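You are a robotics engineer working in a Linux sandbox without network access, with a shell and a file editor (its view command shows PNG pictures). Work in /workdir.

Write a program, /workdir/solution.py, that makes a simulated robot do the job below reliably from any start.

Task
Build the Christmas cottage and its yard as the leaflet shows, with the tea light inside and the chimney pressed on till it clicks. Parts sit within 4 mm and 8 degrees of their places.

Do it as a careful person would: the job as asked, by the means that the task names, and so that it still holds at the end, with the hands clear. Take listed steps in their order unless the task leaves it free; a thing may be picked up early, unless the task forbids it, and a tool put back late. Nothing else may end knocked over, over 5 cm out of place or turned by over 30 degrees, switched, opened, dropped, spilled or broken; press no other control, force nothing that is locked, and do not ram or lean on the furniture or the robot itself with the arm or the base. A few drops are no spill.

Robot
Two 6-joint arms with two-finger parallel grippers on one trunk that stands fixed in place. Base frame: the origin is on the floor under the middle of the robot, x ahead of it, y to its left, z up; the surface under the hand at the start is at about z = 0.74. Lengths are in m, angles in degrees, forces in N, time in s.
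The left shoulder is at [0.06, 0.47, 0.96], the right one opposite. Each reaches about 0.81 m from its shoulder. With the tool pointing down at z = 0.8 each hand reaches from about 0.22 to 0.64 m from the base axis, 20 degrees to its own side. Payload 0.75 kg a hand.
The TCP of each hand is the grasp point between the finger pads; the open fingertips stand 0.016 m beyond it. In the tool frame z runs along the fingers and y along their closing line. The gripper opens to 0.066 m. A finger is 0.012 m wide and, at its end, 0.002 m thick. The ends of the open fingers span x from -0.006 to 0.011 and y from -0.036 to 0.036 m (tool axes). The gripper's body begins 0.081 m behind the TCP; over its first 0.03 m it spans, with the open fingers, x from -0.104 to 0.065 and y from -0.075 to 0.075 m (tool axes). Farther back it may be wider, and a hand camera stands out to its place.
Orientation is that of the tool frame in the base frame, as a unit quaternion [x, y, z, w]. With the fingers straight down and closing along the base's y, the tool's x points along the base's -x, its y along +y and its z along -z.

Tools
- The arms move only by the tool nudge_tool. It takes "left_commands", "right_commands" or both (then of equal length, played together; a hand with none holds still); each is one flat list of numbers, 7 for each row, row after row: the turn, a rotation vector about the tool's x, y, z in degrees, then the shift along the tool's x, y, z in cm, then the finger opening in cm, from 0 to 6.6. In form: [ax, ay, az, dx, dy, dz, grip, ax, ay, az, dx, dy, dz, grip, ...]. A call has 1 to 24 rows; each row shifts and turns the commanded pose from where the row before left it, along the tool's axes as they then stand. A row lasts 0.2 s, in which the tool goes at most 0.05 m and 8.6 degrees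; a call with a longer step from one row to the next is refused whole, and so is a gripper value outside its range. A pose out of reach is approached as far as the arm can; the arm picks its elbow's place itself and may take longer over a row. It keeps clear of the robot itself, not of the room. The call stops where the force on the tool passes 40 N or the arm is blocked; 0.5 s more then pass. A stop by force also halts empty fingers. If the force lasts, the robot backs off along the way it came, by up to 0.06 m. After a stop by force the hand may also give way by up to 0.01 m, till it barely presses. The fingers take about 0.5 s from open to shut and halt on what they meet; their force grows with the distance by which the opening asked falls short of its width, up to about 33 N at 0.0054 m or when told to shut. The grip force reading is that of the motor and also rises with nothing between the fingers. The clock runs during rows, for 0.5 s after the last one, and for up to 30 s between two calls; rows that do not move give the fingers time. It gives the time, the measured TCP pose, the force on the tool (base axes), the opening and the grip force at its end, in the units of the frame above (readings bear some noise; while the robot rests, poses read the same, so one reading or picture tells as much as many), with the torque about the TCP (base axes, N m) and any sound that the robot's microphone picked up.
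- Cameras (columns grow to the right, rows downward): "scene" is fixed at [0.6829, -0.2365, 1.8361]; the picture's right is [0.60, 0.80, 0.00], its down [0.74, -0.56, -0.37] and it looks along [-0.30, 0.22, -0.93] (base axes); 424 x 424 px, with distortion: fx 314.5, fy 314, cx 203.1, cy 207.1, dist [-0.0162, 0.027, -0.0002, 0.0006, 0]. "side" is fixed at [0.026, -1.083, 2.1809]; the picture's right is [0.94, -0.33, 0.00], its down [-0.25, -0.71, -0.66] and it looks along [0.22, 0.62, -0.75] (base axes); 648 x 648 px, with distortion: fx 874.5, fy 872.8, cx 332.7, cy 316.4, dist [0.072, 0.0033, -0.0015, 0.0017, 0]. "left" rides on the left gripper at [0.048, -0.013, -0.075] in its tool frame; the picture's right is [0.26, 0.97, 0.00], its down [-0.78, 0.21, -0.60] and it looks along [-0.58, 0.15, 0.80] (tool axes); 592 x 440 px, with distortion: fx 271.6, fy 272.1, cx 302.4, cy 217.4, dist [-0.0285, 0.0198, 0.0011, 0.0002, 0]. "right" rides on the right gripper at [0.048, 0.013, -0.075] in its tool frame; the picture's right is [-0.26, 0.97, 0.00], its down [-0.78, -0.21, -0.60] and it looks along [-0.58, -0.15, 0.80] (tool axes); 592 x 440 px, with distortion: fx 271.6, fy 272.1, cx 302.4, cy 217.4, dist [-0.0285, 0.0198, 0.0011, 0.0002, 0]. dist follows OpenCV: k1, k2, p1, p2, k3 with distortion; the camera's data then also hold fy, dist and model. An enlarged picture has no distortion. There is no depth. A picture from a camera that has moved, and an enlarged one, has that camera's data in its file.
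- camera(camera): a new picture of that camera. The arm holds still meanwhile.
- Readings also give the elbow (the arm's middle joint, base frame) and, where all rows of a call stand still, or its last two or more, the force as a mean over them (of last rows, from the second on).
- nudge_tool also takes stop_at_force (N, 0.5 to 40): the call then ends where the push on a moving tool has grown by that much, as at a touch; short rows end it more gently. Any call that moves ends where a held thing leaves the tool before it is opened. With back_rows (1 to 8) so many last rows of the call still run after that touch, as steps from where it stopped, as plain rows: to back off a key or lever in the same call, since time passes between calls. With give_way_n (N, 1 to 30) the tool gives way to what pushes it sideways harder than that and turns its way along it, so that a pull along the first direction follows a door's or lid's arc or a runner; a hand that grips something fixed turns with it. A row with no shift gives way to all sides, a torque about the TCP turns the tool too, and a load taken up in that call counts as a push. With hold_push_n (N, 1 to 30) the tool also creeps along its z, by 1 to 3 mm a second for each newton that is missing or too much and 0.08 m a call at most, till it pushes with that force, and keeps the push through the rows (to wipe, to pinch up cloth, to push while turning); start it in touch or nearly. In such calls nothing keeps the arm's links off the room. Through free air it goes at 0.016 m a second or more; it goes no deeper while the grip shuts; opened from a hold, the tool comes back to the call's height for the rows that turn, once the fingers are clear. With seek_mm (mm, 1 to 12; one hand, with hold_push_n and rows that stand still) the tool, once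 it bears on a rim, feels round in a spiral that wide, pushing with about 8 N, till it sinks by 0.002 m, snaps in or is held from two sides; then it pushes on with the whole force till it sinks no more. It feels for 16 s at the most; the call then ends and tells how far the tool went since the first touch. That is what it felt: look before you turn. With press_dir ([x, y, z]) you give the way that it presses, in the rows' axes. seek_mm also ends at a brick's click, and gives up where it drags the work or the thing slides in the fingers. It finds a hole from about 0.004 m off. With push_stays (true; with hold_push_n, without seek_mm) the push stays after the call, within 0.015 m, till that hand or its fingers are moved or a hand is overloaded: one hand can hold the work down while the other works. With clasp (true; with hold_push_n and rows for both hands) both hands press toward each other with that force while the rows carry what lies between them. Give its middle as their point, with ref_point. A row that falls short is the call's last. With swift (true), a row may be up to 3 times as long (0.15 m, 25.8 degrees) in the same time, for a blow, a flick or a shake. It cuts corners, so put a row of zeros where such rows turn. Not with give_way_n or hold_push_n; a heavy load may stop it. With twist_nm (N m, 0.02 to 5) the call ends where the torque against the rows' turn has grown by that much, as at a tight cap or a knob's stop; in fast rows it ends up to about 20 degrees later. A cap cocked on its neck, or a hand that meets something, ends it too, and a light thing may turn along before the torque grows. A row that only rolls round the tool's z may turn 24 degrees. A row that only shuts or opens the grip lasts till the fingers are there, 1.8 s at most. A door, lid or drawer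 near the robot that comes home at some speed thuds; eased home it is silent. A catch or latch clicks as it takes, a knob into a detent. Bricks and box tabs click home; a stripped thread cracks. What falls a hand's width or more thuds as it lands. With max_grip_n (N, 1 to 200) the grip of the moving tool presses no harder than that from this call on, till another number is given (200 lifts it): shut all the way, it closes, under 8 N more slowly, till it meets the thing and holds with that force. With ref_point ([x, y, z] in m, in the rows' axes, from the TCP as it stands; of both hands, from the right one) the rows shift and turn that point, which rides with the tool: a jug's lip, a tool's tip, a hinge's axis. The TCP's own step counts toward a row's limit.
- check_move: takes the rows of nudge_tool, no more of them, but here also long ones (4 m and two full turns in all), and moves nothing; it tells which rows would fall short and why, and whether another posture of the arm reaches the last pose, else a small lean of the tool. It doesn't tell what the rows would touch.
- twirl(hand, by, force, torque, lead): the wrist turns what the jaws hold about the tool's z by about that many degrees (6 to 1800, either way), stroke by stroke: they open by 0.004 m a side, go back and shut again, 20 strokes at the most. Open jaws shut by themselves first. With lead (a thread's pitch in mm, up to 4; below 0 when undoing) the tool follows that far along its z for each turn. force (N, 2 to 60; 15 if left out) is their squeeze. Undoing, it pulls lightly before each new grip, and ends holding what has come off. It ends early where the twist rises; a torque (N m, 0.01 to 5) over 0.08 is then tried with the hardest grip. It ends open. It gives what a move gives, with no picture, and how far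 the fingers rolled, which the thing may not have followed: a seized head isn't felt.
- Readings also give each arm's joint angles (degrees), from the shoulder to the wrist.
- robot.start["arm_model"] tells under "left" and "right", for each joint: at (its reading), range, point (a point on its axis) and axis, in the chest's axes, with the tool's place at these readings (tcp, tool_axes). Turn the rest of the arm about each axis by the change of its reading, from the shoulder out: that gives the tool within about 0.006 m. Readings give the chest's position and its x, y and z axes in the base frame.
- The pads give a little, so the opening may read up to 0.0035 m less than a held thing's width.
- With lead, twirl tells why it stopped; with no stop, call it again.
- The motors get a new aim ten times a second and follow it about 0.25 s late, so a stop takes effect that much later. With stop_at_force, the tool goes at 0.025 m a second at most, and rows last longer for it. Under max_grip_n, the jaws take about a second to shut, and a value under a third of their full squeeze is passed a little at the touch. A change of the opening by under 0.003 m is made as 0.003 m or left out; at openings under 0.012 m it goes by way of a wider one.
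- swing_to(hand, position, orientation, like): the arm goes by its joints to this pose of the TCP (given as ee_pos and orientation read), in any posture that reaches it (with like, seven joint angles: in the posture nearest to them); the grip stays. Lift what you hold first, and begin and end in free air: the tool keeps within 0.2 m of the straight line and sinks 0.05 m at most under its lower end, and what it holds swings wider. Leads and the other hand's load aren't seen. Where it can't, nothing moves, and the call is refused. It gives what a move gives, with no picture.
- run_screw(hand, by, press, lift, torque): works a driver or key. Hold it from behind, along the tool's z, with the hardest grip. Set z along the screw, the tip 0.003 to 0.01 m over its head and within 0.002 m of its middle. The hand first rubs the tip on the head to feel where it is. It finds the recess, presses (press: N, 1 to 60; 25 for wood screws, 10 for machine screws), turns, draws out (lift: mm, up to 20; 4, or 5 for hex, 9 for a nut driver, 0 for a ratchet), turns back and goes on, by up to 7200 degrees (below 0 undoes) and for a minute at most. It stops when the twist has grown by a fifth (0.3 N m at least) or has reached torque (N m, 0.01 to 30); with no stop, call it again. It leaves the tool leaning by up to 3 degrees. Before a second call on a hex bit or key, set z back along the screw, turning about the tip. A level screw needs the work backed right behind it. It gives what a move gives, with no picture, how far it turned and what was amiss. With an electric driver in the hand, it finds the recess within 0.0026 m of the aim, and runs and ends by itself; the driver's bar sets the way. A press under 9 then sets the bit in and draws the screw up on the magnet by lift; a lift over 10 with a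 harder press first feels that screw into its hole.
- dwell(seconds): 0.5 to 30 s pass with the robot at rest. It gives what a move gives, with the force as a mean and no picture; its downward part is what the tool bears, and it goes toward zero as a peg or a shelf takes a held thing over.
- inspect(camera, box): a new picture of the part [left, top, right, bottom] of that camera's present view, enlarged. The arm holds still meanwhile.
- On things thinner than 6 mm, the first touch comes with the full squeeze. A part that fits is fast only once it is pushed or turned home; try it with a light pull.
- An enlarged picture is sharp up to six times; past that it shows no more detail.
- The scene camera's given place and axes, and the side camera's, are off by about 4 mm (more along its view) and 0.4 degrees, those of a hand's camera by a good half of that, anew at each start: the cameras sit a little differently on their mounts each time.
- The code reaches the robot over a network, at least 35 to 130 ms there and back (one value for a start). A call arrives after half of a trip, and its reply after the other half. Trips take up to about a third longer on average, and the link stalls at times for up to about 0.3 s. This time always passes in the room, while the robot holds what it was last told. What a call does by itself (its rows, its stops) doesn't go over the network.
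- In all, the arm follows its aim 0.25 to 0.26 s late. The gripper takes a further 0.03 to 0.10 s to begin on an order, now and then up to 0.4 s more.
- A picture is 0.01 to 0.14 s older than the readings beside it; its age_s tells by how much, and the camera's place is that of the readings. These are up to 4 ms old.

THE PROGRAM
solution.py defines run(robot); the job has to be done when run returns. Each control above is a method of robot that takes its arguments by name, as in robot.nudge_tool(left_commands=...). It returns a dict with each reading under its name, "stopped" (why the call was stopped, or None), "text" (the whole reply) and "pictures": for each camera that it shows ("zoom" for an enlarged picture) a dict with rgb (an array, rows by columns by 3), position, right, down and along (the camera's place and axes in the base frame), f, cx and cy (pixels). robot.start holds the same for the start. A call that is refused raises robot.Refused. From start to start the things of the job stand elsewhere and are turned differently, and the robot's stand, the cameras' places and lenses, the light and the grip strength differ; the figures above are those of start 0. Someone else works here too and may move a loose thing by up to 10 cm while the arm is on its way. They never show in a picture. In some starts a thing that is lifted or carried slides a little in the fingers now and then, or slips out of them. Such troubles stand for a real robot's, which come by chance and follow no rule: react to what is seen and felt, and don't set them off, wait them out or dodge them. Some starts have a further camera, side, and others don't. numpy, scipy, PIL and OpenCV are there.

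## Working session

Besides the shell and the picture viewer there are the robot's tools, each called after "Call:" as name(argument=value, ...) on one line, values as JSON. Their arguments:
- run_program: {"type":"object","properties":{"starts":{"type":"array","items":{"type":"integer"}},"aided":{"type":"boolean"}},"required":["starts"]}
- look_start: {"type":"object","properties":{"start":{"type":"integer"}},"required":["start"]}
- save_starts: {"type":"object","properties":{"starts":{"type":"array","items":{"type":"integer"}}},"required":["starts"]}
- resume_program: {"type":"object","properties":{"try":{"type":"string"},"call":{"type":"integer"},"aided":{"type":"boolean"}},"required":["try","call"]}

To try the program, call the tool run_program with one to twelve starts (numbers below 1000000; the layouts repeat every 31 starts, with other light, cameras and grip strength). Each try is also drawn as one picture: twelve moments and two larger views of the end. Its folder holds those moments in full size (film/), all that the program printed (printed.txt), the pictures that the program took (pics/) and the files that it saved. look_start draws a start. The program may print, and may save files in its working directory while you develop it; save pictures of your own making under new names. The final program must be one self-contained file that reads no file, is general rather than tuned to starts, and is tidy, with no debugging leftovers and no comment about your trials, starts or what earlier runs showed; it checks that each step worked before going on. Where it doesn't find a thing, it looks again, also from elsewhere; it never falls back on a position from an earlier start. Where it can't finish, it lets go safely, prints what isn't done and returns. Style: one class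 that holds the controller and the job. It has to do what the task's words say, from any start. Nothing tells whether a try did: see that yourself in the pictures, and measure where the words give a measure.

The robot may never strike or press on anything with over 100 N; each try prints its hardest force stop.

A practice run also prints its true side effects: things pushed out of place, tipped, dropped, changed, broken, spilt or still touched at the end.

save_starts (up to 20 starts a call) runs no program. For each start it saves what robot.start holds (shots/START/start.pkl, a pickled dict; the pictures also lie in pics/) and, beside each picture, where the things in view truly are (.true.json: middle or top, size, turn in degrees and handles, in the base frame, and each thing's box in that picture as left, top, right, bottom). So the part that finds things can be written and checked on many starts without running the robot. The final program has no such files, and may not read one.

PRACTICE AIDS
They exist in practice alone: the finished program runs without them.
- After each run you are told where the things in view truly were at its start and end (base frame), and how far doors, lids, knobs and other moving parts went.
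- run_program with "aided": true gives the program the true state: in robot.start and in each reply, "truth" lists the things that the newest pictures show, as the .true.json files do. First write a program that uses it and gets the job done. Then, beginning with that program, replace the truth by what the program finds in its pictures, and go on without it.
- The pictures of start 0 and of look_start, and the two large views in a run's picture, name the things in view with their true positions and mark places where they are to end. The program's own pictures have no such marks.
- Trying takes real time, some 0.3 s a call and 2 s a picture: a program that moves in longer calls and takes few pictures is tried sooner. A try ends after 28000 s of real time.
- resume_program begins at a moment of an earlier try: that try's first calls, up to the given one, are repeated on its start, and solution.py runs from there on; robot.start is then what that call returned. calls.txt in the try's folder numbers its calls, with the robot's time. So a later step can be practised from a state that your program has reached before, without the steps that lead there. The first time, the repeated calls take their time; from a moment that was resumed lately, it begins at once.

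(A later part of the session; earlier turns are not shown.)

```bash
cd /workdir; mkdir -p dev v; cat > dev/util.py <<'E'
import numpy as np, cv2, json, pickle, glob, os
def sheet(ims, cols, out, scale=1.0, labels=None):
    ims=[cv2.resize(i,None,fx=scale,fy=scale,interpolation=cv2.INTER_AREA if scale<1 else cv2.INTER_CUBIC) if scale!=1 else i for i in ims]
    h=max(i.shape[0] for i in ims); w=max(i.shape[1] for i in ims)
    rows=(len(ims)+cols-1)//cols
    S=np.zeros((rows*h,cols*w,3),np.uint8)
    for k,i in enumerate(ims):
        r,c=divmod(k,cols); S[r*h:r*h+i.shape[0],c*w:c*w+i.shape[1]]=i
        if labels: cv2.putText(S,str(labels[k]),(c*w+4,r*h+16),0,0.55,(0,255,255),2)
    cv2.imwrite(out,S)
E
python3 -c "
import sys; sys.path.insert(0,'dev')
from util import *
sheet([cv2.imread(f'shots/{s}/pics/000_scene.png') for s in range(12)],4,'v/a.png',labels=range(12))
for s in range(16):
    st=pickle.load(open(f'shots/{s}/start.pkl','rb'))
    print(s,list(st['pictures']),[ (c,p['rgb'].shape,p['f']) for c,p in st['pictures'].items()],st['pictures']['scene']['position'],st['chest position'],st['left_ee_pos'],st['right_ee_pos'])
    T={}
    for c in st['pictures']:
        for t in json.load(open(f'shots/{s}/pics/000_{c}.true.json'))['things']:
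            T[(t['name'],tuple(t['centre']))]=t
    if s<6:
      for t in T.values(): print('    ',t['name'],t['centre'],t['size'],t['yaw'],t['tilt'],t['foot_top_z'])
"
```

```text
0 ['scene', 'right', 'left', 'side'] [('scene', (424, 424, 3), 314.5), ('right', (440, 592, 3), 271.6), ('left', (440, 592, 3), 271.6), ('side', (648, 648, 3), 874.5)] [ 0.6829 -0.2365  1.8361] [0.0001, -0.0001, 0.9601] [0.3064, 0.178, 1.0661] [0.3394, -0.1002, 1.0371]
     snowy yard base [0.517, 0.042, 0.752] [0.26, 0.204, 0.025] 83.0 0 [0.74, 0.765]
     grooved corner post [0.345, 0.439, 0.785] [0.018, 0.018, 0.085] -78.0 0 [0.743, 0.828]
     grooved corner post [0.359, 0.375, 0.785] [0.018, 0.018, 0.085] -78.0 0 [0.743, 0.828]
     grooved corner post [0.372, 0.31, 0.785] [0.018, 0.018, 0.085] -78.0 0 [0.743, 0.828]
     grooved corner post [0.386, 0.246, 0.785] [0.018, 0.018, 0.085] -78.0 0 [0.743, 0.828]
     door wall [0.411, 0.417, 0.793] [0.096, 0.007, 0.07] -78.0 0 [0.758, 0.828]
     window wall [0.438, 0.29, 0.793] [0.096, 0.004, 0.07] -78.0 0 [0.758, 0.828]
     gable wall [0.466, 0.449, 0.812] [0.064, 0.004, 0.108] -78.0 0 [0.758, 0.866]
     gable wall [0.539, 0.465, 0.812] [0.064, 0.004, 0.108] -78.0 0 [0.758, 0.866]
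     battery tea light [0.337, -0.191, 0.776] [0.038, 0.038, 0.036] 23.0 0 [0.758, 0.794]
     cottage roof [0.572, 0.305, 0.794] [0.14, 0.121, 0.072] 96.0 0 [0.758, 0.83]
     picket fence [0.353, -0.359, 0.77] [0.072, 0.009, 0.048] -94.0 0 [0.746, 0.794]
     picket fence [0.408, -0.362, 0.77] [0.072, 0.009, 0.048] -94.0 0 [0.746, 0.794]
     green brush tree [0.564, -0.208, 0.804] [0.042, 0.042, 0.117] -94.0 0 [0.746, 0.863]
     pink brush tree [0.621, -0.221, 0.78] [0.034, 0.034, 0.08] 84.0 0 [0.74, 0.82]
     red brush tree [0.328, -0.433, 0.788] [0.038, 0.038, 0.097] 95.0 0 [0.74, 0.837]
1 ['scene', 'right', 'left', 'side'] [('scene', (424, 424, 3), 226.4), ('right', (440, 592, 3), 271.6), ('left', (440, 592, 3), 271.6), ('side', (648, 648, 3), 541.2)] [-0.1276  0.008   1.5043] [-0.0, 0.0001, 0.96] [0.3971, 0.281, 1.0007] [0.3365, -0.1097, 1.0148]
     snowy yard base [0.471, 0.074, 0.752] [0.26, 0.204, 0.025] -87.0 0 [0.74, 0.765]
     grooved corner post [0.297, 0.483, 0.785] [0.018, 0.018, 0.085] -83.0 0 [0.743, 0.828]
     grooved corner post [0.306, 0.417, 0.785] [0.018, 0.018, 0.085] -83.0 0 [0.743, 0.828]
     grooved corner post [0.314, 0.352, 0.785] [0.018, 0.018, 0.085] -83.0 0 [0.743, 0.828]
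     grooved corner post [0.322, 0.286, 0.785] [0.018, 0.018, 0.085] -83.0 0 [0.743, 0.828]
     door wall [0.361, 0.456, 0.793] [0.096, 0.007, 0.07] -83.0 0 [0.758, 0.828]
     window wall [0.378, 0.327, 0.793] [0.096, 0.004, 0.07] -83.0 0 [0.758, 0.828]
     gable wall [0.418, 0.483, 0.812] [0.064, 0.004, 0.108] -83.0 0 [0.758, 0.866]
     gable wall [0.492, 0.493, 0.812] [0.064, 0.004, 0.108] -83.0 0 [0.758, 0.866]
     battery tea light [0.362, -0.214, 0.776] [0.038, 0.038, 0.036] 61.0 0 [0.758, 0.794]
     cottage roof [0.491, 0.316, 0.794] [0.14, 0.121, 0.072] -83.0 0 [0.758, 0.83]
     picket fence [0.315, -0.315, 0.77] [0.072, 0.009, 0.048] -90.0 0 [0.746, 0.794]
     picket fence [0.37, -0.315, 0.77] [0.072, 0.009, 0.048] -90.0 0 [0.746, 0.794]
     green brush tree [0.676, -0.337, 0.754] [0.042, 0.042, 0.117] -133.0 102 [0.718, 0.791]
     pink brush tree [0.644, -0.255, 0.753] [0.034, 0.034, 0.08] -33.0 106 [0.723, 0.784]
     red brush tree [0.496, -0.387, 0.788] [0.038, 0.038, 0.097] -89.0 0 [0.74, 0.837]
2 ['scene', 'right', 'left', 'side'] [('scene', (424, 424, 3), 470.8), ('right', (440, 592, 3), 271.6), ('left', (440, 592, 3), 271.6), ('side', (648, 648, 3), 874.5)] [ 0.4587 -0.1751  2.2172] [0.0, -0.0, 0.96] [0.351, 0.2286, 1.0403] [0.2781, -0.0838, 1.0811]
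     snowy yard base [0.502, 0.036, 0.752] [0.26, 0.204, 0.025] -98.0 0 [0.74, 0.765]
     grooved corner post [0.371, 0.456, 0.785] [0.018, 0.018, 0.085] -92.0 0 [0.743, 0.828]
     grooved corner post [0.369, 0.39, 0.785] [0.018, 0.018, 0.085] -92.0 0 [0.743, 0.828]
     grooved corner post [0.366, 0.324, 0.785] [0.018, 0.018, 0.085] -92.0 0 [0.743, 0.828]
     grooved corner post [0.363, 0.258, 0.785] [0.018, 0.018, 0.085] -92.0 0 [0.743, 0.828]
     door wall [0.43, 0.419, 0.793] [0.096, 0.007, 0.07] -92.0 0 [0.758, 0.828]
     window wall [0.424, 0.289, 0.793] [0.096, 0.004, 0.07] -92.0 0 [0.758, 0.828]
     gable wall [0.491, 0.436, 0.812] [0.064, 0.004, 0.108] -92.0 0 [0.758, 0.866]
     gable wall [0.566, 0.433, 0.812] [0.064, 0.004, 0.108] -92.0 0 [0.758, 0.866]
     battery tea light [0.387, -0.227, 0.776] [0.038, 0.038, 0.036] -94.0 0 [0.758, 0.794]
     cottage roof [0.572, 0.292, 0.794] [0.14, 0.121, 0.072] -13.0 0 [0.758, 0.83]
     picket fence [0.332, -0.347, 0.77] [0.072, 0.009, 0.048] -93.0 0 [0.746, 0.794]
     picket fence [0.387, -0.351, 0.77] [0.072, 0.009, 0.048] -93.0 0 [0.746, 0.794]
     green brush tree [0.541, -0.194, 0.804] [0.042, 0.042, 0.117] -93.0 0 [0.746, 0.863]
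     pink brush tree [0.383, -0.439, 0.78] [0.034, 0.034, 0.08] -83.0 0 [0.74, 0.82]
     red brush tree [0.593, -0.293, 0.788] [0.038, 0.038, 0.097] 102.0 0 [0.74, 0.837]
3 ['scene', 'right', 'left', 'side'] [('scene', (424, 424, 3), 394.0), ('right', (440, 592, 3), 271.6), ('left', (440, 592, 3), 271.6), ('side', (648, 648, 3), 487.0)] [ 0.251  -0.2343  1.8292] [-0.0, -0.0001, 0.96] [0.3771, 0.1811, 0.9821] [0.3304, -0.1291, 1.0496]
     snowy yard base [0.431, 0.007, 0.752] [0.26, 0.204, 0.025] -174.0 0 [0.74, 0.765]
     grooved corner post [0.369, 0.397, 0.785] [0.018, 0.018, 0.085] -86.0 0 [0.743, 0.828]
     grooved corner post [0.374, 0.331, 0.785] [0.018, 0.018, 0.085] -86.0 0 [0.743, 0.828]
     grooved corner post [0.379, 0.266, 0.785] [0.018, 0.018, 0.085] -86.0 0 [0.743, 0.828]
     grooved corner post [0.384, 0.2, 0.785] [0.018, 0.018, 0.085] -86.0 0 [0.743, 0.828]
     door wall [0.431, 0.367, 0.793] [0.096, 0.007, 0.07] -86.0 0 [0.758, 0.828]
     window wall [0.441, 0.237, 0.793] [0.096, 0.004, 0.07] -86.0 0 [0.758, 0.828]
     gable wall [0.49, 0.391, 0.812] [0.064, 0.004, 0.108] -86.0 0 [0.758, 0.866]
     gable wall [0.564, 0.397, 0.812] [0.064, 0.004, 0.108] -86.0 0 [0.758, 0.866]
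     battery tea light [0.311, -0.218, 0.765] [0.038, 0.038, 0.036] 53.0 42 [0.734, 0.797]
     cottage roof [0.559, 0.243, 0.794] [0.14, 0.121, 0.072] 148.0 0 [0.758, 0.83]
     picket fence [0.365, -0.365, 0.77] [0.072, 0.009, 0.048] -90.0 0 [0.746, 0.794]
     picket fence [0.42, -0.365, 0.77] [0.072, 0.009, 0.048] -90.0 0 [0.746, 0.794]
     green brush tree [0.565, -0.2, 0.804] [0.042, 0.042, 0.117] -90.0 0 [0.746, 0.863]
     pink brush tree [0.7, -0.335, 0.753] [0.034, 0.034, 0.08] 89.0 106 [0.723, 0.784]
     red brush tree [0.577, -0.437, 0.788] [0.038, 0.038, 0.097] -56.0 0 [0.74, 0.837]
4 ['scene', 'right', 'left', 'side'] [('scene', (424, 424, 3), 360.9), ('right', (440, 592, 3), 271.6), ('left', (440, 592, 3), 271.6), ('side', (648, 648, 3), 614.6)] [ 0.1509 -0.1877  1.9073] [-0.0001, -0.0, 0.9601] [0.3702, 0.1956, 1.0182] [0.2663, -0.1155, 1.0812]
     snowy yard base [0.48, 0.028, 0.752] [0.26, 0.204, 0.025] -11.0 0 [0.74, 0.765]
     grooved corner post [0.354, 0.412, 0.785] [0.018, 0.018, 0.085] -85.0 0 [0.743, 0.828]
     grooved corner post [0.359, 0.346, 0.785] [0.018, 0.018, 0.085] -85.0 0 [0.743, 0.828]
     grooved corner post [0.365, 0.281, 0.785] [0.018, 0.018, 0.085] -85.0 0 [0.743, 0.828]
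     grooved corner post [0.37, 0.215, 0.785] [0.018, 0.018, 0.085] -85.0 0 [0.743, 0.828]
     door wall [0.416, 0.382, 0.793] [0.096, 0.007, 0.07] -85.0 0 [0.758, 0.828]
     window wall [0.427, 0.253, 0.793] [0.096, 0.004, 0.07] -85.0 0 [0.758, 0.828]
     gable wall [0.474, 0.407, 0.812] [0.064, 0.004, 0.108] -85.0 0 [0.758, 0.866]
     gable wall [0.549, 0.413, 0.812] [0.064, 0.004, 0.108] -85.0 0 [0.758, 0.866]
     battery tea light [0.303, -0.303, 0.765] [0.038, 0.038, 0.036] -4.0 37 [0.739, 0.792]
     cottage roof [0.559, 0.276, 0.794] [0.14, 0.121, 0.072] -15.0 0 [0.758, 0.83]
     picket fence [0.36, -0.38, 0.77] [0.072, 0.009, 0.048] -89.0 0 [0.746, 0.794]
     picket fence [0.415, -0.379, 0.77] [0.072, 0.009, 0.048] -89.0 0 [0.746, 0.794]
     green brush tree [0.614, -0.267, 0.798] [0.042, 0.042, 0.117] 10.0 0 [0.74, 0.857]
     pink brush tree [0.558, -0.296, 0.786] [0.034, 0.034, 0.08] -89.0 0 [0.746, 0.826]
     red brush tree [0.584, -0.552, 0.754] [0.038, 0.038, 0.097] -55.0 104 [0.72, 0.788]
5 ['scene', 'right', 'left', 'side'] [('scene', (424, 424, 3), 309.1), ('right', (440, 592, 3), 271.6), ('left', (440, 592, 3), 271.6), ('side', (648, 648, 3), 874.5)] [0.5855 0.0722 1.8486] [-0.0, 0.0, 0.96] [0.3833, 0.2309, 1.0553] [0.3302, -0.1288, 1.0281]
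     snowy yard base [0.519, 0.016, 0.752] [0.26, 0.204, 0.025] -91.0 0 [0.74, 0.765]
     grooved corner post [0.365, 0.451, 0.785] [0.018, 0.018, 0.085] -95.0 0 [0.743, 0.828]
     grooved corner post [0.359, 0.386, 0.785] [0.018, 0.018, 0.085] -95.0 0 [0.743, 0.828]
     grooved corner post [0.354, 0.32, 0.785] [0.018, 0.018, 0.085] -95.0 0 [0.743, 0.828]
     grooved corner post [0.348, 0.254, 0.785] [0.018, 0.018, 0.085] -95.0 0 [0.743, 0.828]
     door wall [0.421, 0.412, 0.793] [0.096, 0.007, 0.07] -95.0 0 [0.758, 0.828]
     window wall [0.411, 0.282, 0.793] [0.096, 0.004, 0.07] -95.0 0 [0.758, 0.828]
     gable wall [0.483, 0.427, 0.812] [0.064, 0.004, 0.108] -95.0 0 [0.758, 0.866]
     gable wall [0.558, 0.42, 0.812] [0.064, 0.004, 0.108] -95.0 0 [0.758, 0.866]
     battery tea light [0.286, -0.382, 0.759] [0.038, 0.038, 0.036] 100.0 90 [0.732, 0.785]
     cottage roof [0.552, 0.271, 0.794] [0.14, 0.121, 0.072] -74.0 0 [0.758, 0.83]
     picket fence [0.358, -0.378, 0.77] [0.072, 0.009, 0.048] -91.0 0 [0.746, 0.794]
     picket fence [0.413, -0.379, 0.77] [0.072, 0.009, 0.048] -91.0 0 [0.746, 0.794]
     green brush tree [0.587, -0.121, 0.775] [0.042, 0.042, 0.117] 110.0 56 [0.721, 0.829]
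     pink brush tree [0.559, -0.301, 0.786] [0.034, 0.034, 0.08] -91.0 0 [0.746, 0.826]
     red brush tree [0.618, -0.312, 0.788] [0.038, 0.038, 0.097] -166.0 0 [0.74, 0.837]
6 ['scene', 'right', 'left', 'side'] [('scene', (424, 424, 3), 477.5), ('right', (440, 592, 3), 271.6), ('left', (440, 592, 3), 271.6), ('side', (648, 648, 3), 726.4)] [0.5512 0.2085 2.2355] [-0.0, -0.0001, 0.9598] [0.3785, 0.1787, 0.9794] [0.3292, -0.1294, 1.0329]
7 ['scene', 'right', 'left', 'side'] [('scene', (424, 424, 3), 324.1), ('right', (440, 592, 3), 271.6), ('left', (440, 592, 3), 271.6), ('side', (648, 648, 3), 874.5)] [ 0.6517 -0.2245  1.8084] [-0.0, -0.0001, 0.96] [0.3219, 0.1486, 1.0154] [0.2809, -0.0721, 1.0679]
8 ['scene', 'right', 'left', 'side'] [('scene', (424, 424, 3), 483.8), ('right', (440, 592, 3), 271.6), ('left', (440, 592, 3), 271.6), ('side', (648, 648, 3), 597.6)] [0.7305 0.347  2.23  ] [0.0, 0.0001, 0.9599] [0.3956, 0.2884, 1.025] [0.3509, -0.0511, 1.0331]
9 ['scene', 'right', 'left', 'side'] [('scene', (424, 424, 3), 449.8), ('right', (440, 592, 3), 271.6), ('left', (440, 592, 3), 271.6), ('side', (648, 648, 3), 516.2)] [0.0294 0.014  2.2708] [-0.0, 0.0001, 0.96] [0.265, 0.1188, 1.0698] [0.2758, -0.0901, 1.0644]
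10 ['scene', 'right', 'left', 'side'] [('scene', (424, 424, 3), 316.7), ('right', (440, 592, 3), 271.6), ('left', (440, 592, 3), 271.6), ('side', (648, 648, 3), 849.5)] [ 0.5118 -0.0357  1.9097] [-0.0, -0.0001, 0.9599] [0.3309, 0.1255, 1.0093] [0.3302, -0.1278, 1.0564]
11 ['scene', 'right', 'left', 'side'] [('scene', (424, 424, 3), 352.2), ('right', (440, 592, 3), 271.6), ('left', (440, 592, 3), 271.6), ('side', (648, 648, 3), 545.2)] [0.2775 0.0499 1.9733] [-0.0, 0.0, 0.96] [0.3489, 0.3042, 0.9823] [0.3743, -0.6493, 0.9729]
12 ['scene', 'right', 'left', 'side'] [('scene', (424, 424, 3), 309.4), ('right', (440, 592, 3), 271.6), ('left', (440, 592, 3), 271.6), ('side', (648, 648, 3), 498.8)] [ 0.4086 -0.099   1.8975] [-0.0001, -0.0, 0.9601] [0.3578, 0.2184, 1.0652] [0.2877, -0.0371, 1.0581]
13 ['scene', 'right', 'left', 'side'] [('scene', (424, 424, 3), 350.5), ('right', (440, 592, 3), 271.6), ('left', (440, 592, 3), 271.6), ('side', (648, 648, 3), 646.0)] [0.6159 0.1193 1.8955] [-0.0, -0.0, 0.9601] [0.3744, 0.1869, 0.9905] [0.3409, -0.0926, 0.9834]
14 ['scene', 'right', 'left', 'side'] [('scene', (424, 424, 3), 328.2), ('right', (440, 592, 3), 271.6), ('left', (440, 592, 3), 271.6), ('side', (648, 648, 3), 704.4)] [ 0.603  -0.3466  1.7962] [0.0002, -0.0001, 0.9602] [0.3217, 0.1488, 1.064] [0.3333, -0.119, 1.018]
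15 ['scene', 'right', 'left', 'side'] [('scene', (424, 424, 3), 360.2), ('right', (440, 592, 3), 271.6), ('left', (440, 592, 3), 271.6), ('side', (648, 648, 3), 534.7)] [0.5718 0.2321 1.8522] [0.0, 0.0001, 0.96] [0.3431, 0.2391, 1.0696] [0.3482, -0.0626, 0.9807]
```

View /workdir/v/a.png

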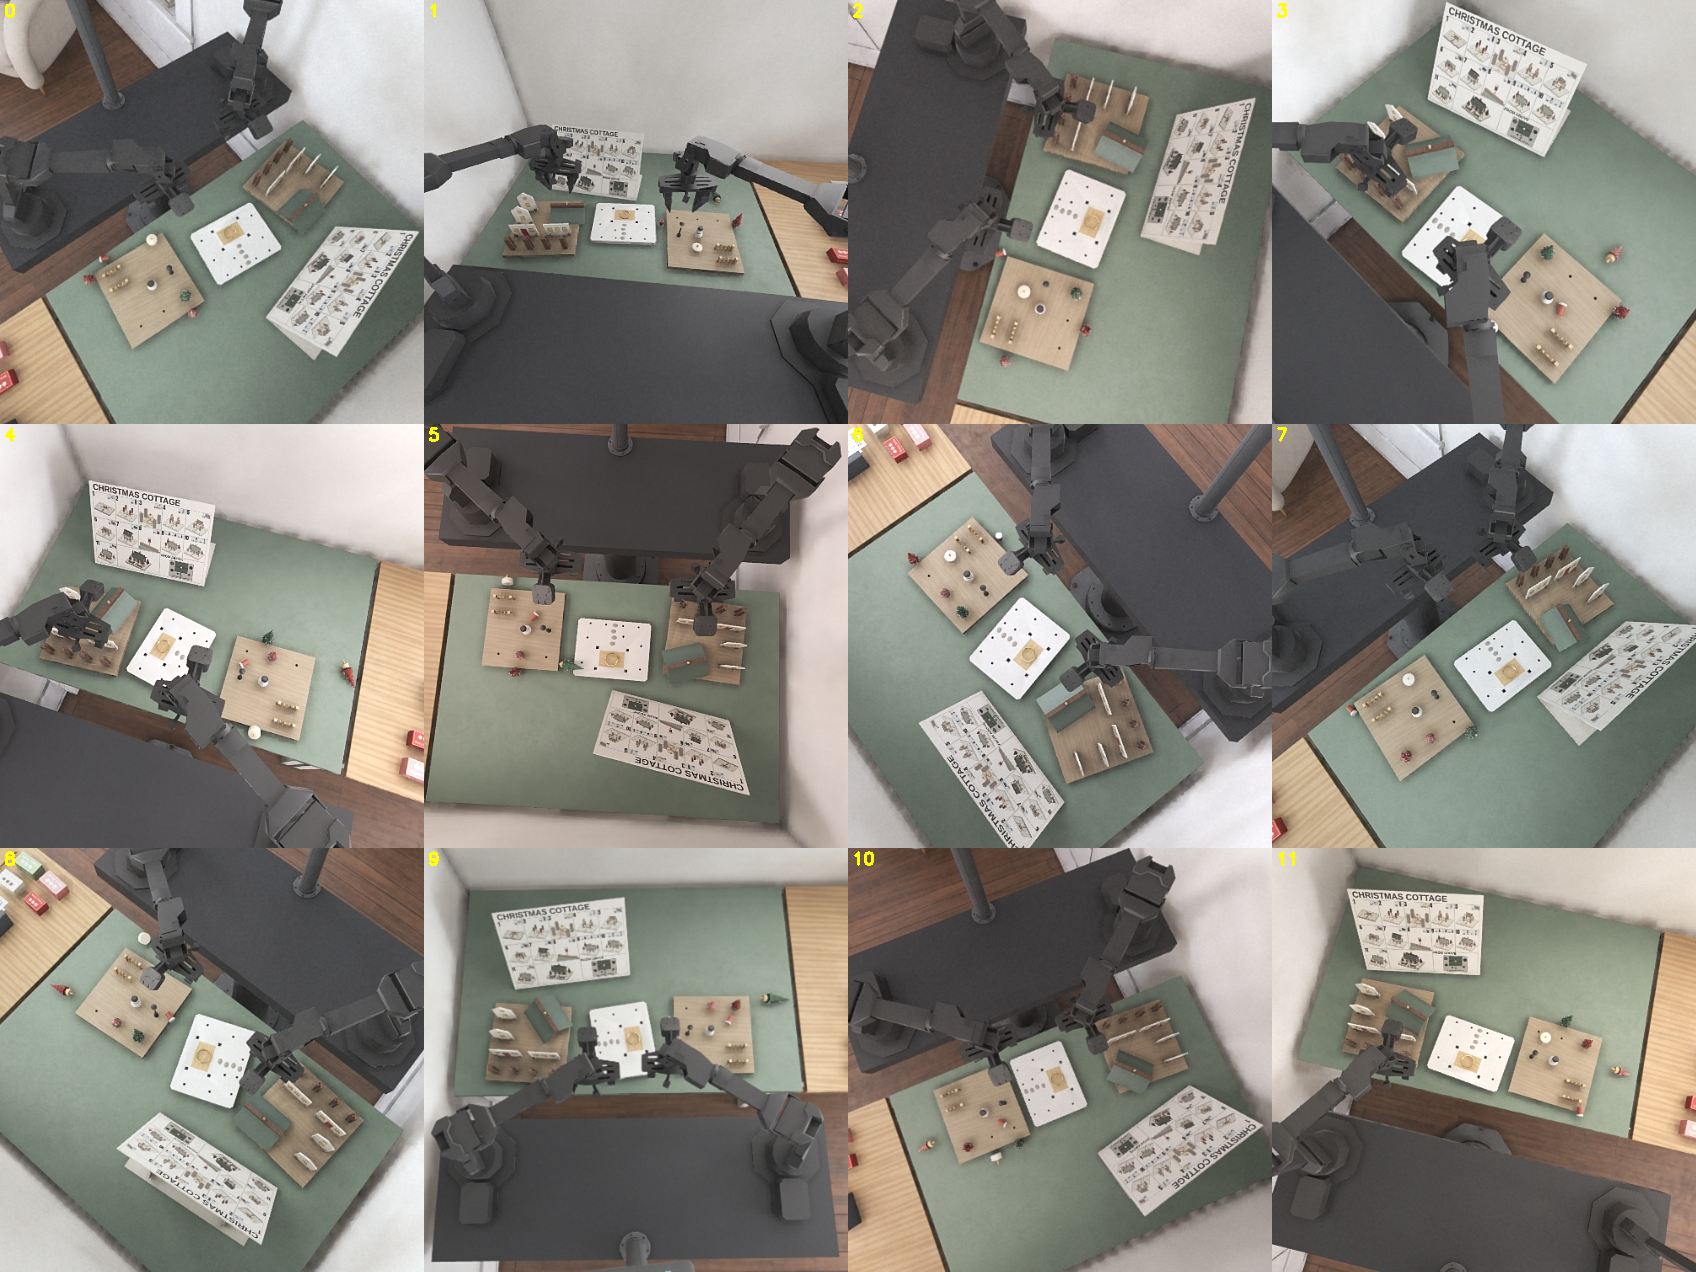

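```bash
cd /workdir; cat > solution.py <<'E'
import numpy as np, cv2
def sv(n,p): cv2.imwrite(n, p['rgb'][...,::-1])
def run(robot):
    r=robot.inspect(camera='side', box=[390,100,590,335]); print(r['text']); print({k:(v if k!='rgb' else v.shape) for k,v in r['pictures']['zoom'].items()})
    for i,b in enumerate([[410,105,518,213],[470,140,578,248],[390,170,498,278],[440,215,548,323],[320,280,440,400],[230,160,338,268],[320,400,428,508],[320,470,428,578]]):
        r=robot.inspect(camera='side', box=b)
    r=robot.inspect(camera='left', box=[140,265,380,440]); print(r['text']); print({k:(v if k!='rgb' else v.shape) for k,v in r['pictures']['zoom'].items()})
    r=robot.camera(camera='left'); print(r['text']); print(r.keys())
    r=robot.nudge_tool(left_commands=[0,0,0,0,0,0,6.6]); print(r['text']); print(r.keys(), r['pictures'].keys())
    r=robot.check_move(left_commands=[0,0,0,-50,0,0,6.6]); print(r['text']); print(r.keys())
    print([m for m in dir(robot)])
E
```

```text
(no output)
```

Call:
run_program(starts=[0], aided=true)

```text
start 0: the program ran to its end; ended at 2 s after 13 calls; force stops 0; side effects: none; picture: runs/002_start0/film.png
truly, at the start (base frame, m): snowy yard base middle [0.517, 0.042, 0.752], turned 83.0 degrees; grooved corner post middle [0.345, 0.439, 0.785], turned -78.0 degrees; grooved corner post middle [0.359, 0.375, 0.785], turned -78.0 degrees; grooved corner post middle [0.372, 0.31, 0.785], turned -78.0 degrees; grooved corner post middle [0.386, 0.246, 0.785], turned -78.0 degrees; door wall middle [0.411, 0.417, 0.793], turned -78.0 degrees; window wall middle [0.438, 0.29, 0.793], turned -78.0 degrees; gable wall middle [0.466, 0.449, 0.812], turned -78.0 degrees; gable wall middle [0.539,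 0.465, 0.812], turned -78.0 degrees; battery tea light middle [0.337, -0.191, 0.776], turned 23.0 degrees; cottage roof middle [0.572, 0.305, 0.794], turned 96.0 degrees; picket fence middle [0.353, -0.359, 0.77], turned -94.0 degrees; picket fence middle [0.408, -0.362, 0.77], turned -94.0 degrees; green brush tree middle [0.564, -0.208, 0.804], turned -94.0 degrees; pink brush tree middle [0.621, -0.221, 0.78], turned 84.0 degrees; red brush tree middle [0.328, -0.433, 0.788], turned 95.0 degrees
truly, at the end (base frame, m): snowy yard base middle [0.517, 0.042, 0.752], turned 83.0 degrees; grooved corner post middle [0.345, 0.439, 0.785], turned -78.0 degrees; grooved corner post middle [0.359, 0.375, 0.785], turned -78.0 degrees; grooved corner post middle [0.372, 0.31, 0.785], turned -78.0 degrees; grooved corner post middle [0.386, 0.246, 0.785], turned -78.0 degrees; door wall middle [0.411, 0.417, 0.793], turned -78.0 degrees; window wall middle [0.438, 0.29, 0.793], turned -78.0 degrees; gable wall middle [0.466, 0.449, 0.812], turned -78.0 degrees; gable wall middle [0.539, 0.465, 0.812], turned -78.0 degrees; battery tea light middle [0.337, -0.191, 0.776], turned 23.0 degrees; cottage roof middle [0.572, 0.305, 0.794], turned 96.0 degrees; picket fence middle [0.353, -0.359, 0.77], turned -94.0 degrees; picket fence middle [0.408, -0.362, 0.77], turned -94.0 degrees; green brush tree middle [0.564, -0.208, 0.804], turned -94.0 degrees; pink brush tree middle [0.621, -0.221, 0.78], turned 84.0 degrees; red brush tree middle [0.328, -0.433, 0.788], turned 95.0 degrees
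0.7503]), 'f': 2420.7, 'cx': -108.3, 'cy': 596.4, 'age_s': 0.043, 'rgb': (648, 648, 3)}
2.44 times; it has an f, cx and cy of its own
{'position': array([0.2586, 0.1649, 1.1404]), 'right': array([-0.2555,  0.9667,  0.0109]), 'down': array([0.7787, 0.199 , 0.595 ]), 'along': array([ 0.573 ,  0.1606, -0.8036]), 'f': 664.0, 'cx': 400.7, 'cy': -109.9, 'age_s': 0.05, 'rgb': (444, 592, 3)}
taken
dict_keys(['stopped', 'text', 'taken', 'truth', 'pictures'])
time_s: 1.5
left_ee_pos: [0.3067, 0.1782, 1.0661]
left_orientation: [0.0, 1.0, 0.005, -0.003]
left_ft_force: [-1.0, 1.8, -1.1]
left_mean force: [-0.86, 1.91, -1.77]
left_ft_torque: [-0.11, -0.09, -0.02]
left_opening: 0.066
left_grip_force: 0.0
left_joint angles: [49.8, 4.8, 0.0, 82.9, -0.1, 93.0, 49.8]
left_elbow: [0.115, 0.4051, 1.254]
right_ee_pos: [0.3394, -0.1002, 1.0371]
right_orientation: [-0.001, 1.0, -0.006, -0.004]
right_ft_force: [1.4, 1.8, 0.2]
right_mean force: [1.5, 1.63, 1.48]
right_ft_torque: [-0.11, 0.09, 0.01]
right_opening: 0.066
right_grip_force: 0.1
right_joint angles: [52.9, 21.9, 0.0, 64.2, 0.0, 94.8, 52.8]
right_elbow: [0.1609, -0.3372, 1.2161]
left joints allow a turn about the tool's z of: [220.0, -120.0]
chest position: [0.0001, -0.0001, 0.9601]
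chest axes: [[1.0, 0.0, 0.0], [0.0, 1.0, 0.0], [0.0, 0.0, 1.0]]
dict_keys(['stopped', 'text', 'time_s', 'left_ee_pos', 'left_orientation', 'left_ft_force', 'left_mean force', 'left_ft_torque', 'left_opening', 'left_grip_force', 'left_joint angles', 'left_elbow', 'right_ee_pos', 'right_orientation', 'right_ft_force', 'right_mean force', 'right_ft_torque', 'right_opening', 'right_grip_force', 'right_joint angles', 'right_elbow', "left joints allow a turn about the tool's z of", 'chest position', 'chest axes', 'truth', 'pictures']) dict_keys([])
left hand would fall short: row 1 (row 1: the arm is stretched; short by 0.315 m and 0.0 degrees; no clear posture reaches the last pose from here)
dict_keys(['stopped', 'text', 'left hand would fall short', 'truth', 'pictures'])
['Refused', '__class__', '__copy__', '__deepcopy__', '__delattr__', '__dict__', '__dir__', '__doc__', '__eq__', '__firstlineno__', '__format__', '__ge__', '__getattr__', '__getattribute__', '__getstate__', '__gt__', '__hash__', '__init__', '__init_subclass__', '__le__', '__lt__', '__module__', '__ne__', '__new__', '__reduce__', '__reduce_ex__', '__repr__', '__setattr__', '__sizeof__', '__static_attributes__', '__str__', '__subclasshook__', '__weakref__', '_answer', '_n', 'start']
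```

```bash
cd /workdir; ls -R runs/002_start0; cat runs/002_start0/calls.txt; head -5 runs/002_start0/printed.txt
```

```text
runs/002_start0:
calls.txt
film
film.png
pics
printed.txt
solution.py

runs/002_start0/film:
00_0s.png
01_0s.png
02_0s.png
03_0s.png
04_0s.png
05_0s.png
06_2s.png
07_2s.png
08_2s.png
09_2s.png
10_2s.png
11_2s.png

runs/002_start0/pics:
000_left.json
000_left.png
000_right.json
000_right.png
000_scene.json
000_scene.png
000_side.json
000_side.png
001_zoom.json
001_zoom.png
002_zoom.json
002_zoom.png
003_zoom.json
003_zoom.png
004_zoom.json
004_zoom.png
005_zoom.json
005_zoom.png
006_zoom.json
006_zoom.png
007_zoom.json
007_zoom.png
008_zoom.json
008_zoom.png
009_zoom.json
009_zoom.png
010_zoom.json
010_zoom.png
011_left.json
011_left.png
1 0.1 s inspect
2 0.1 s inspect
3 0.2 s inspect
4 0.3 s inspect
5 0.3 s inspect
6 0.4 s inspect
7 0.5 s inspect
8 0.5 s inspect
9 0.6 s inspect
10 0.6 s inspect
11 0.7 s camera
12 1.5 s nudge_tool
13 1.5 s check_move
2.77 times; it has an f, cx and cy of its own
{'position': array([ 0.026 , -1.083 ,  2.1809]), 'right': array([ 0.9442, -0.3294,  0.    ]), 'down': array([-0.2471, -0.7084, -0.6611]), 'along': array([ 0.2178,  0.6242, -0.7503]), 'f': 2420.7, 'cx': -108.3, 'cy': 596.4, 'age_s': 0.043, 'rgb': (648, 648, 3)}
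2.44 times; it has an f, cx and cy of its own
{'position': array([0.2586, 0.1649, 1.1404]), 'right': array([-0.2555,  0.9667,  0.0109]), 'down': array([0.7787, 0.199 , 0.595 ]), 'along': array([ 0.573 ,  0.1606, -0.8036]), 'f': 664.0, 'cx': 400.7, 'cy': -109.9, 'age_s': 0.05, 'rgb': (444, 592, 3)}
taken
```

View /workdir/runs/002_start0/pics/001_zoom.png

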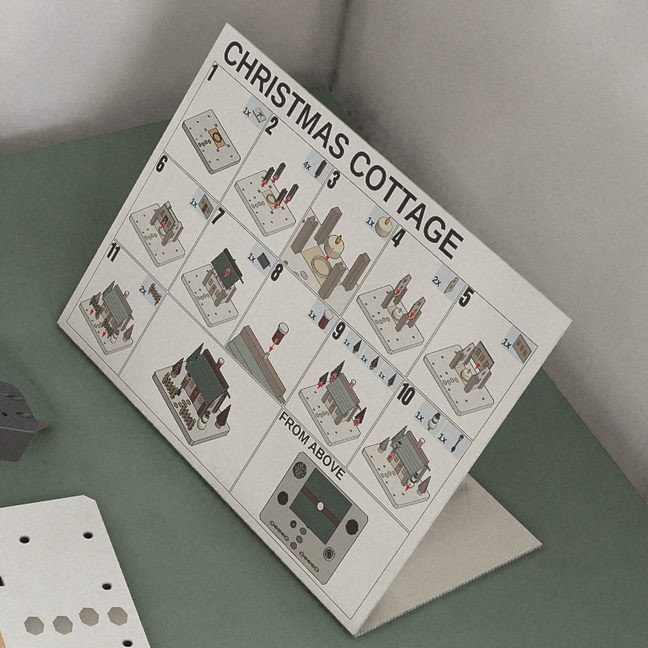

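```bash
cd /workdir; python3 -c "
import sys; sys.path.insert(0,'dev')
from util import *
sheet([cv2.imread(f'runs/002_start0/pics/00{s}_zoom.png') for s in range(6,10)],2,'v/a.png')
"
```

```text
(no output)
```

View /workdir/v/a.png

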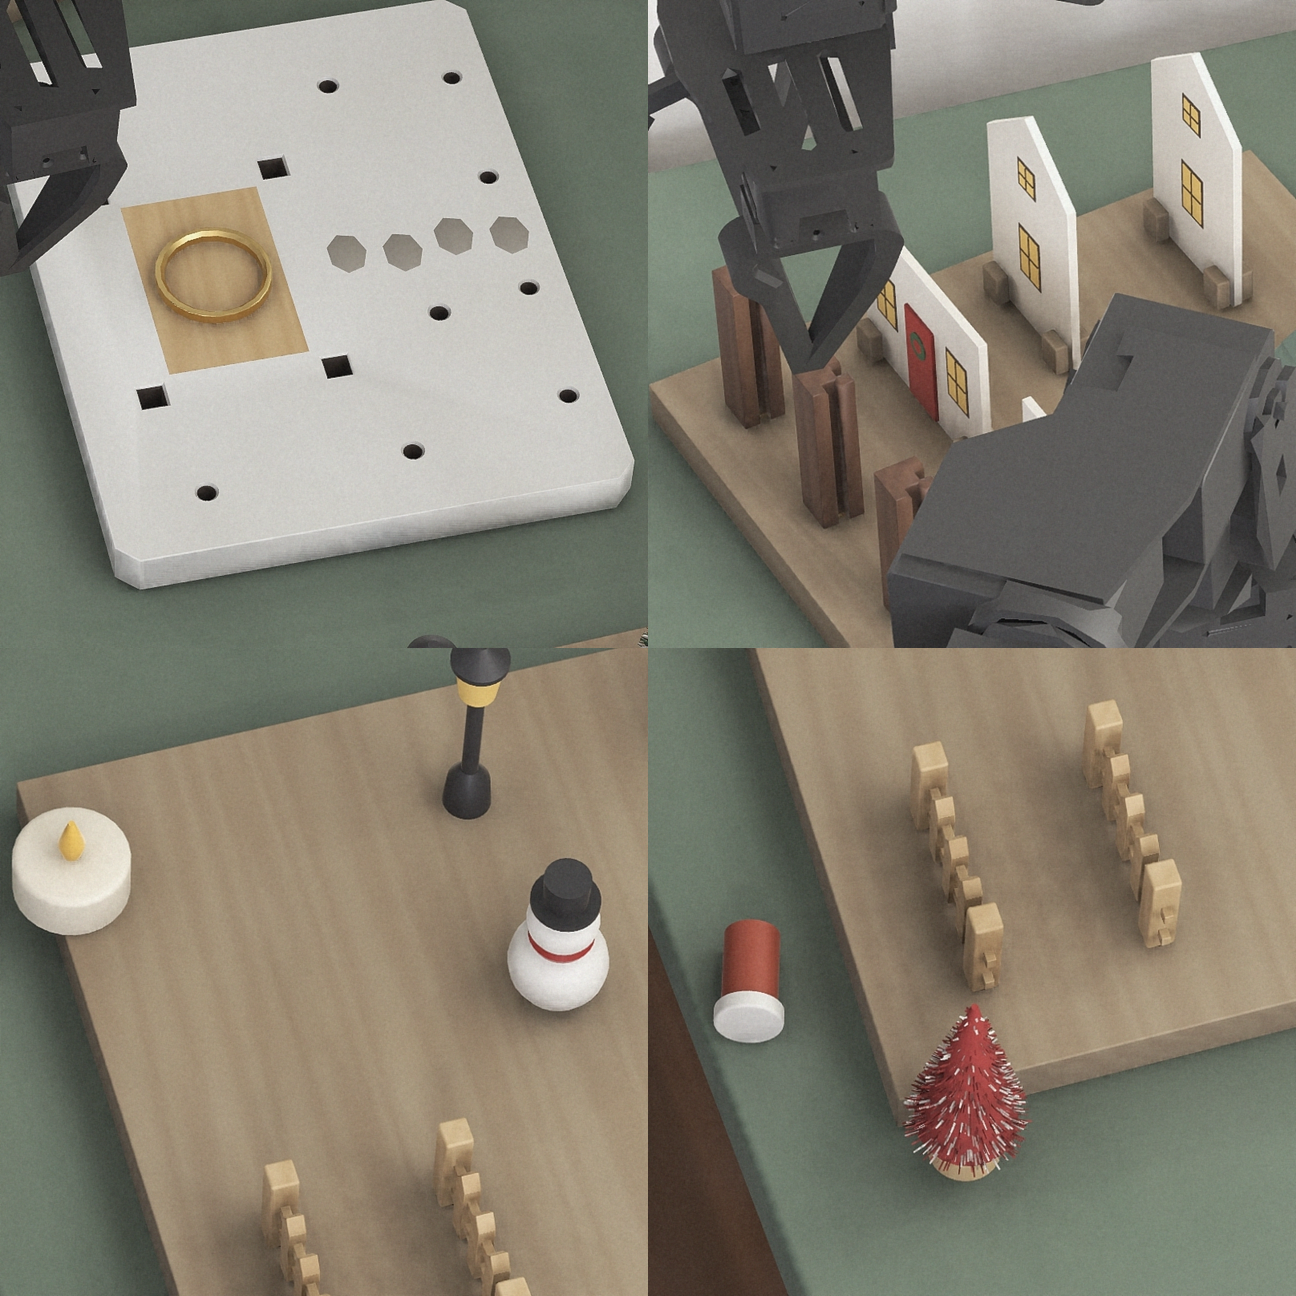

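```bash
cd /workdir; cat > dev/leaf.py <<'E'
import sys; sys.path.insert(0,'dev')
from util import *
d='runs/002_start0/pics/'
def K(n):
    j=json.load(open(d+n+'.json')); return np.array([[j['f'],0,j['cx']],[0,j['f'],j['cy']],[0,0,1]])
src=np.float32([[226,23],[573,321],[355,635],[57,323]])
W,H=1700,1250
Hm=cv2.getPerspectiveTransform(src,np.float32([[0,0],[W,0],[W,H],[0,H]]))
out=cv2.warpPerspective(cv2.imread(d+'001_zoom.png'),Hm,(W,H),flags=cv2.INTER_CUBIC)
for n in ['002_zoom','003_zoom','004_zoom','005_zoom']:
    M=Hm@K('001_zoom')@np.linalg.inv(K(n))
    im=cv2.imread(d+n+'.png')
    w=cv2.warpPerspective(im,M,(W,H),flags=cv2.INTER_CUBIC); m=cv2.warpPerspective(np.ones(im.shape[:2],np.uint8),M,(W,H),flags=cv2.INTER_NEAREST)
    m=cv2.erode(m,np.ones((9,9)))
    out[m>0]=w[m>0]
out=np.clip(out*1.25,0,255).astype(np.uint8)
cv2.imwrite('v/leaf.png',out)
E
python3 dev/leaf.py
```

```text
(no output)
```

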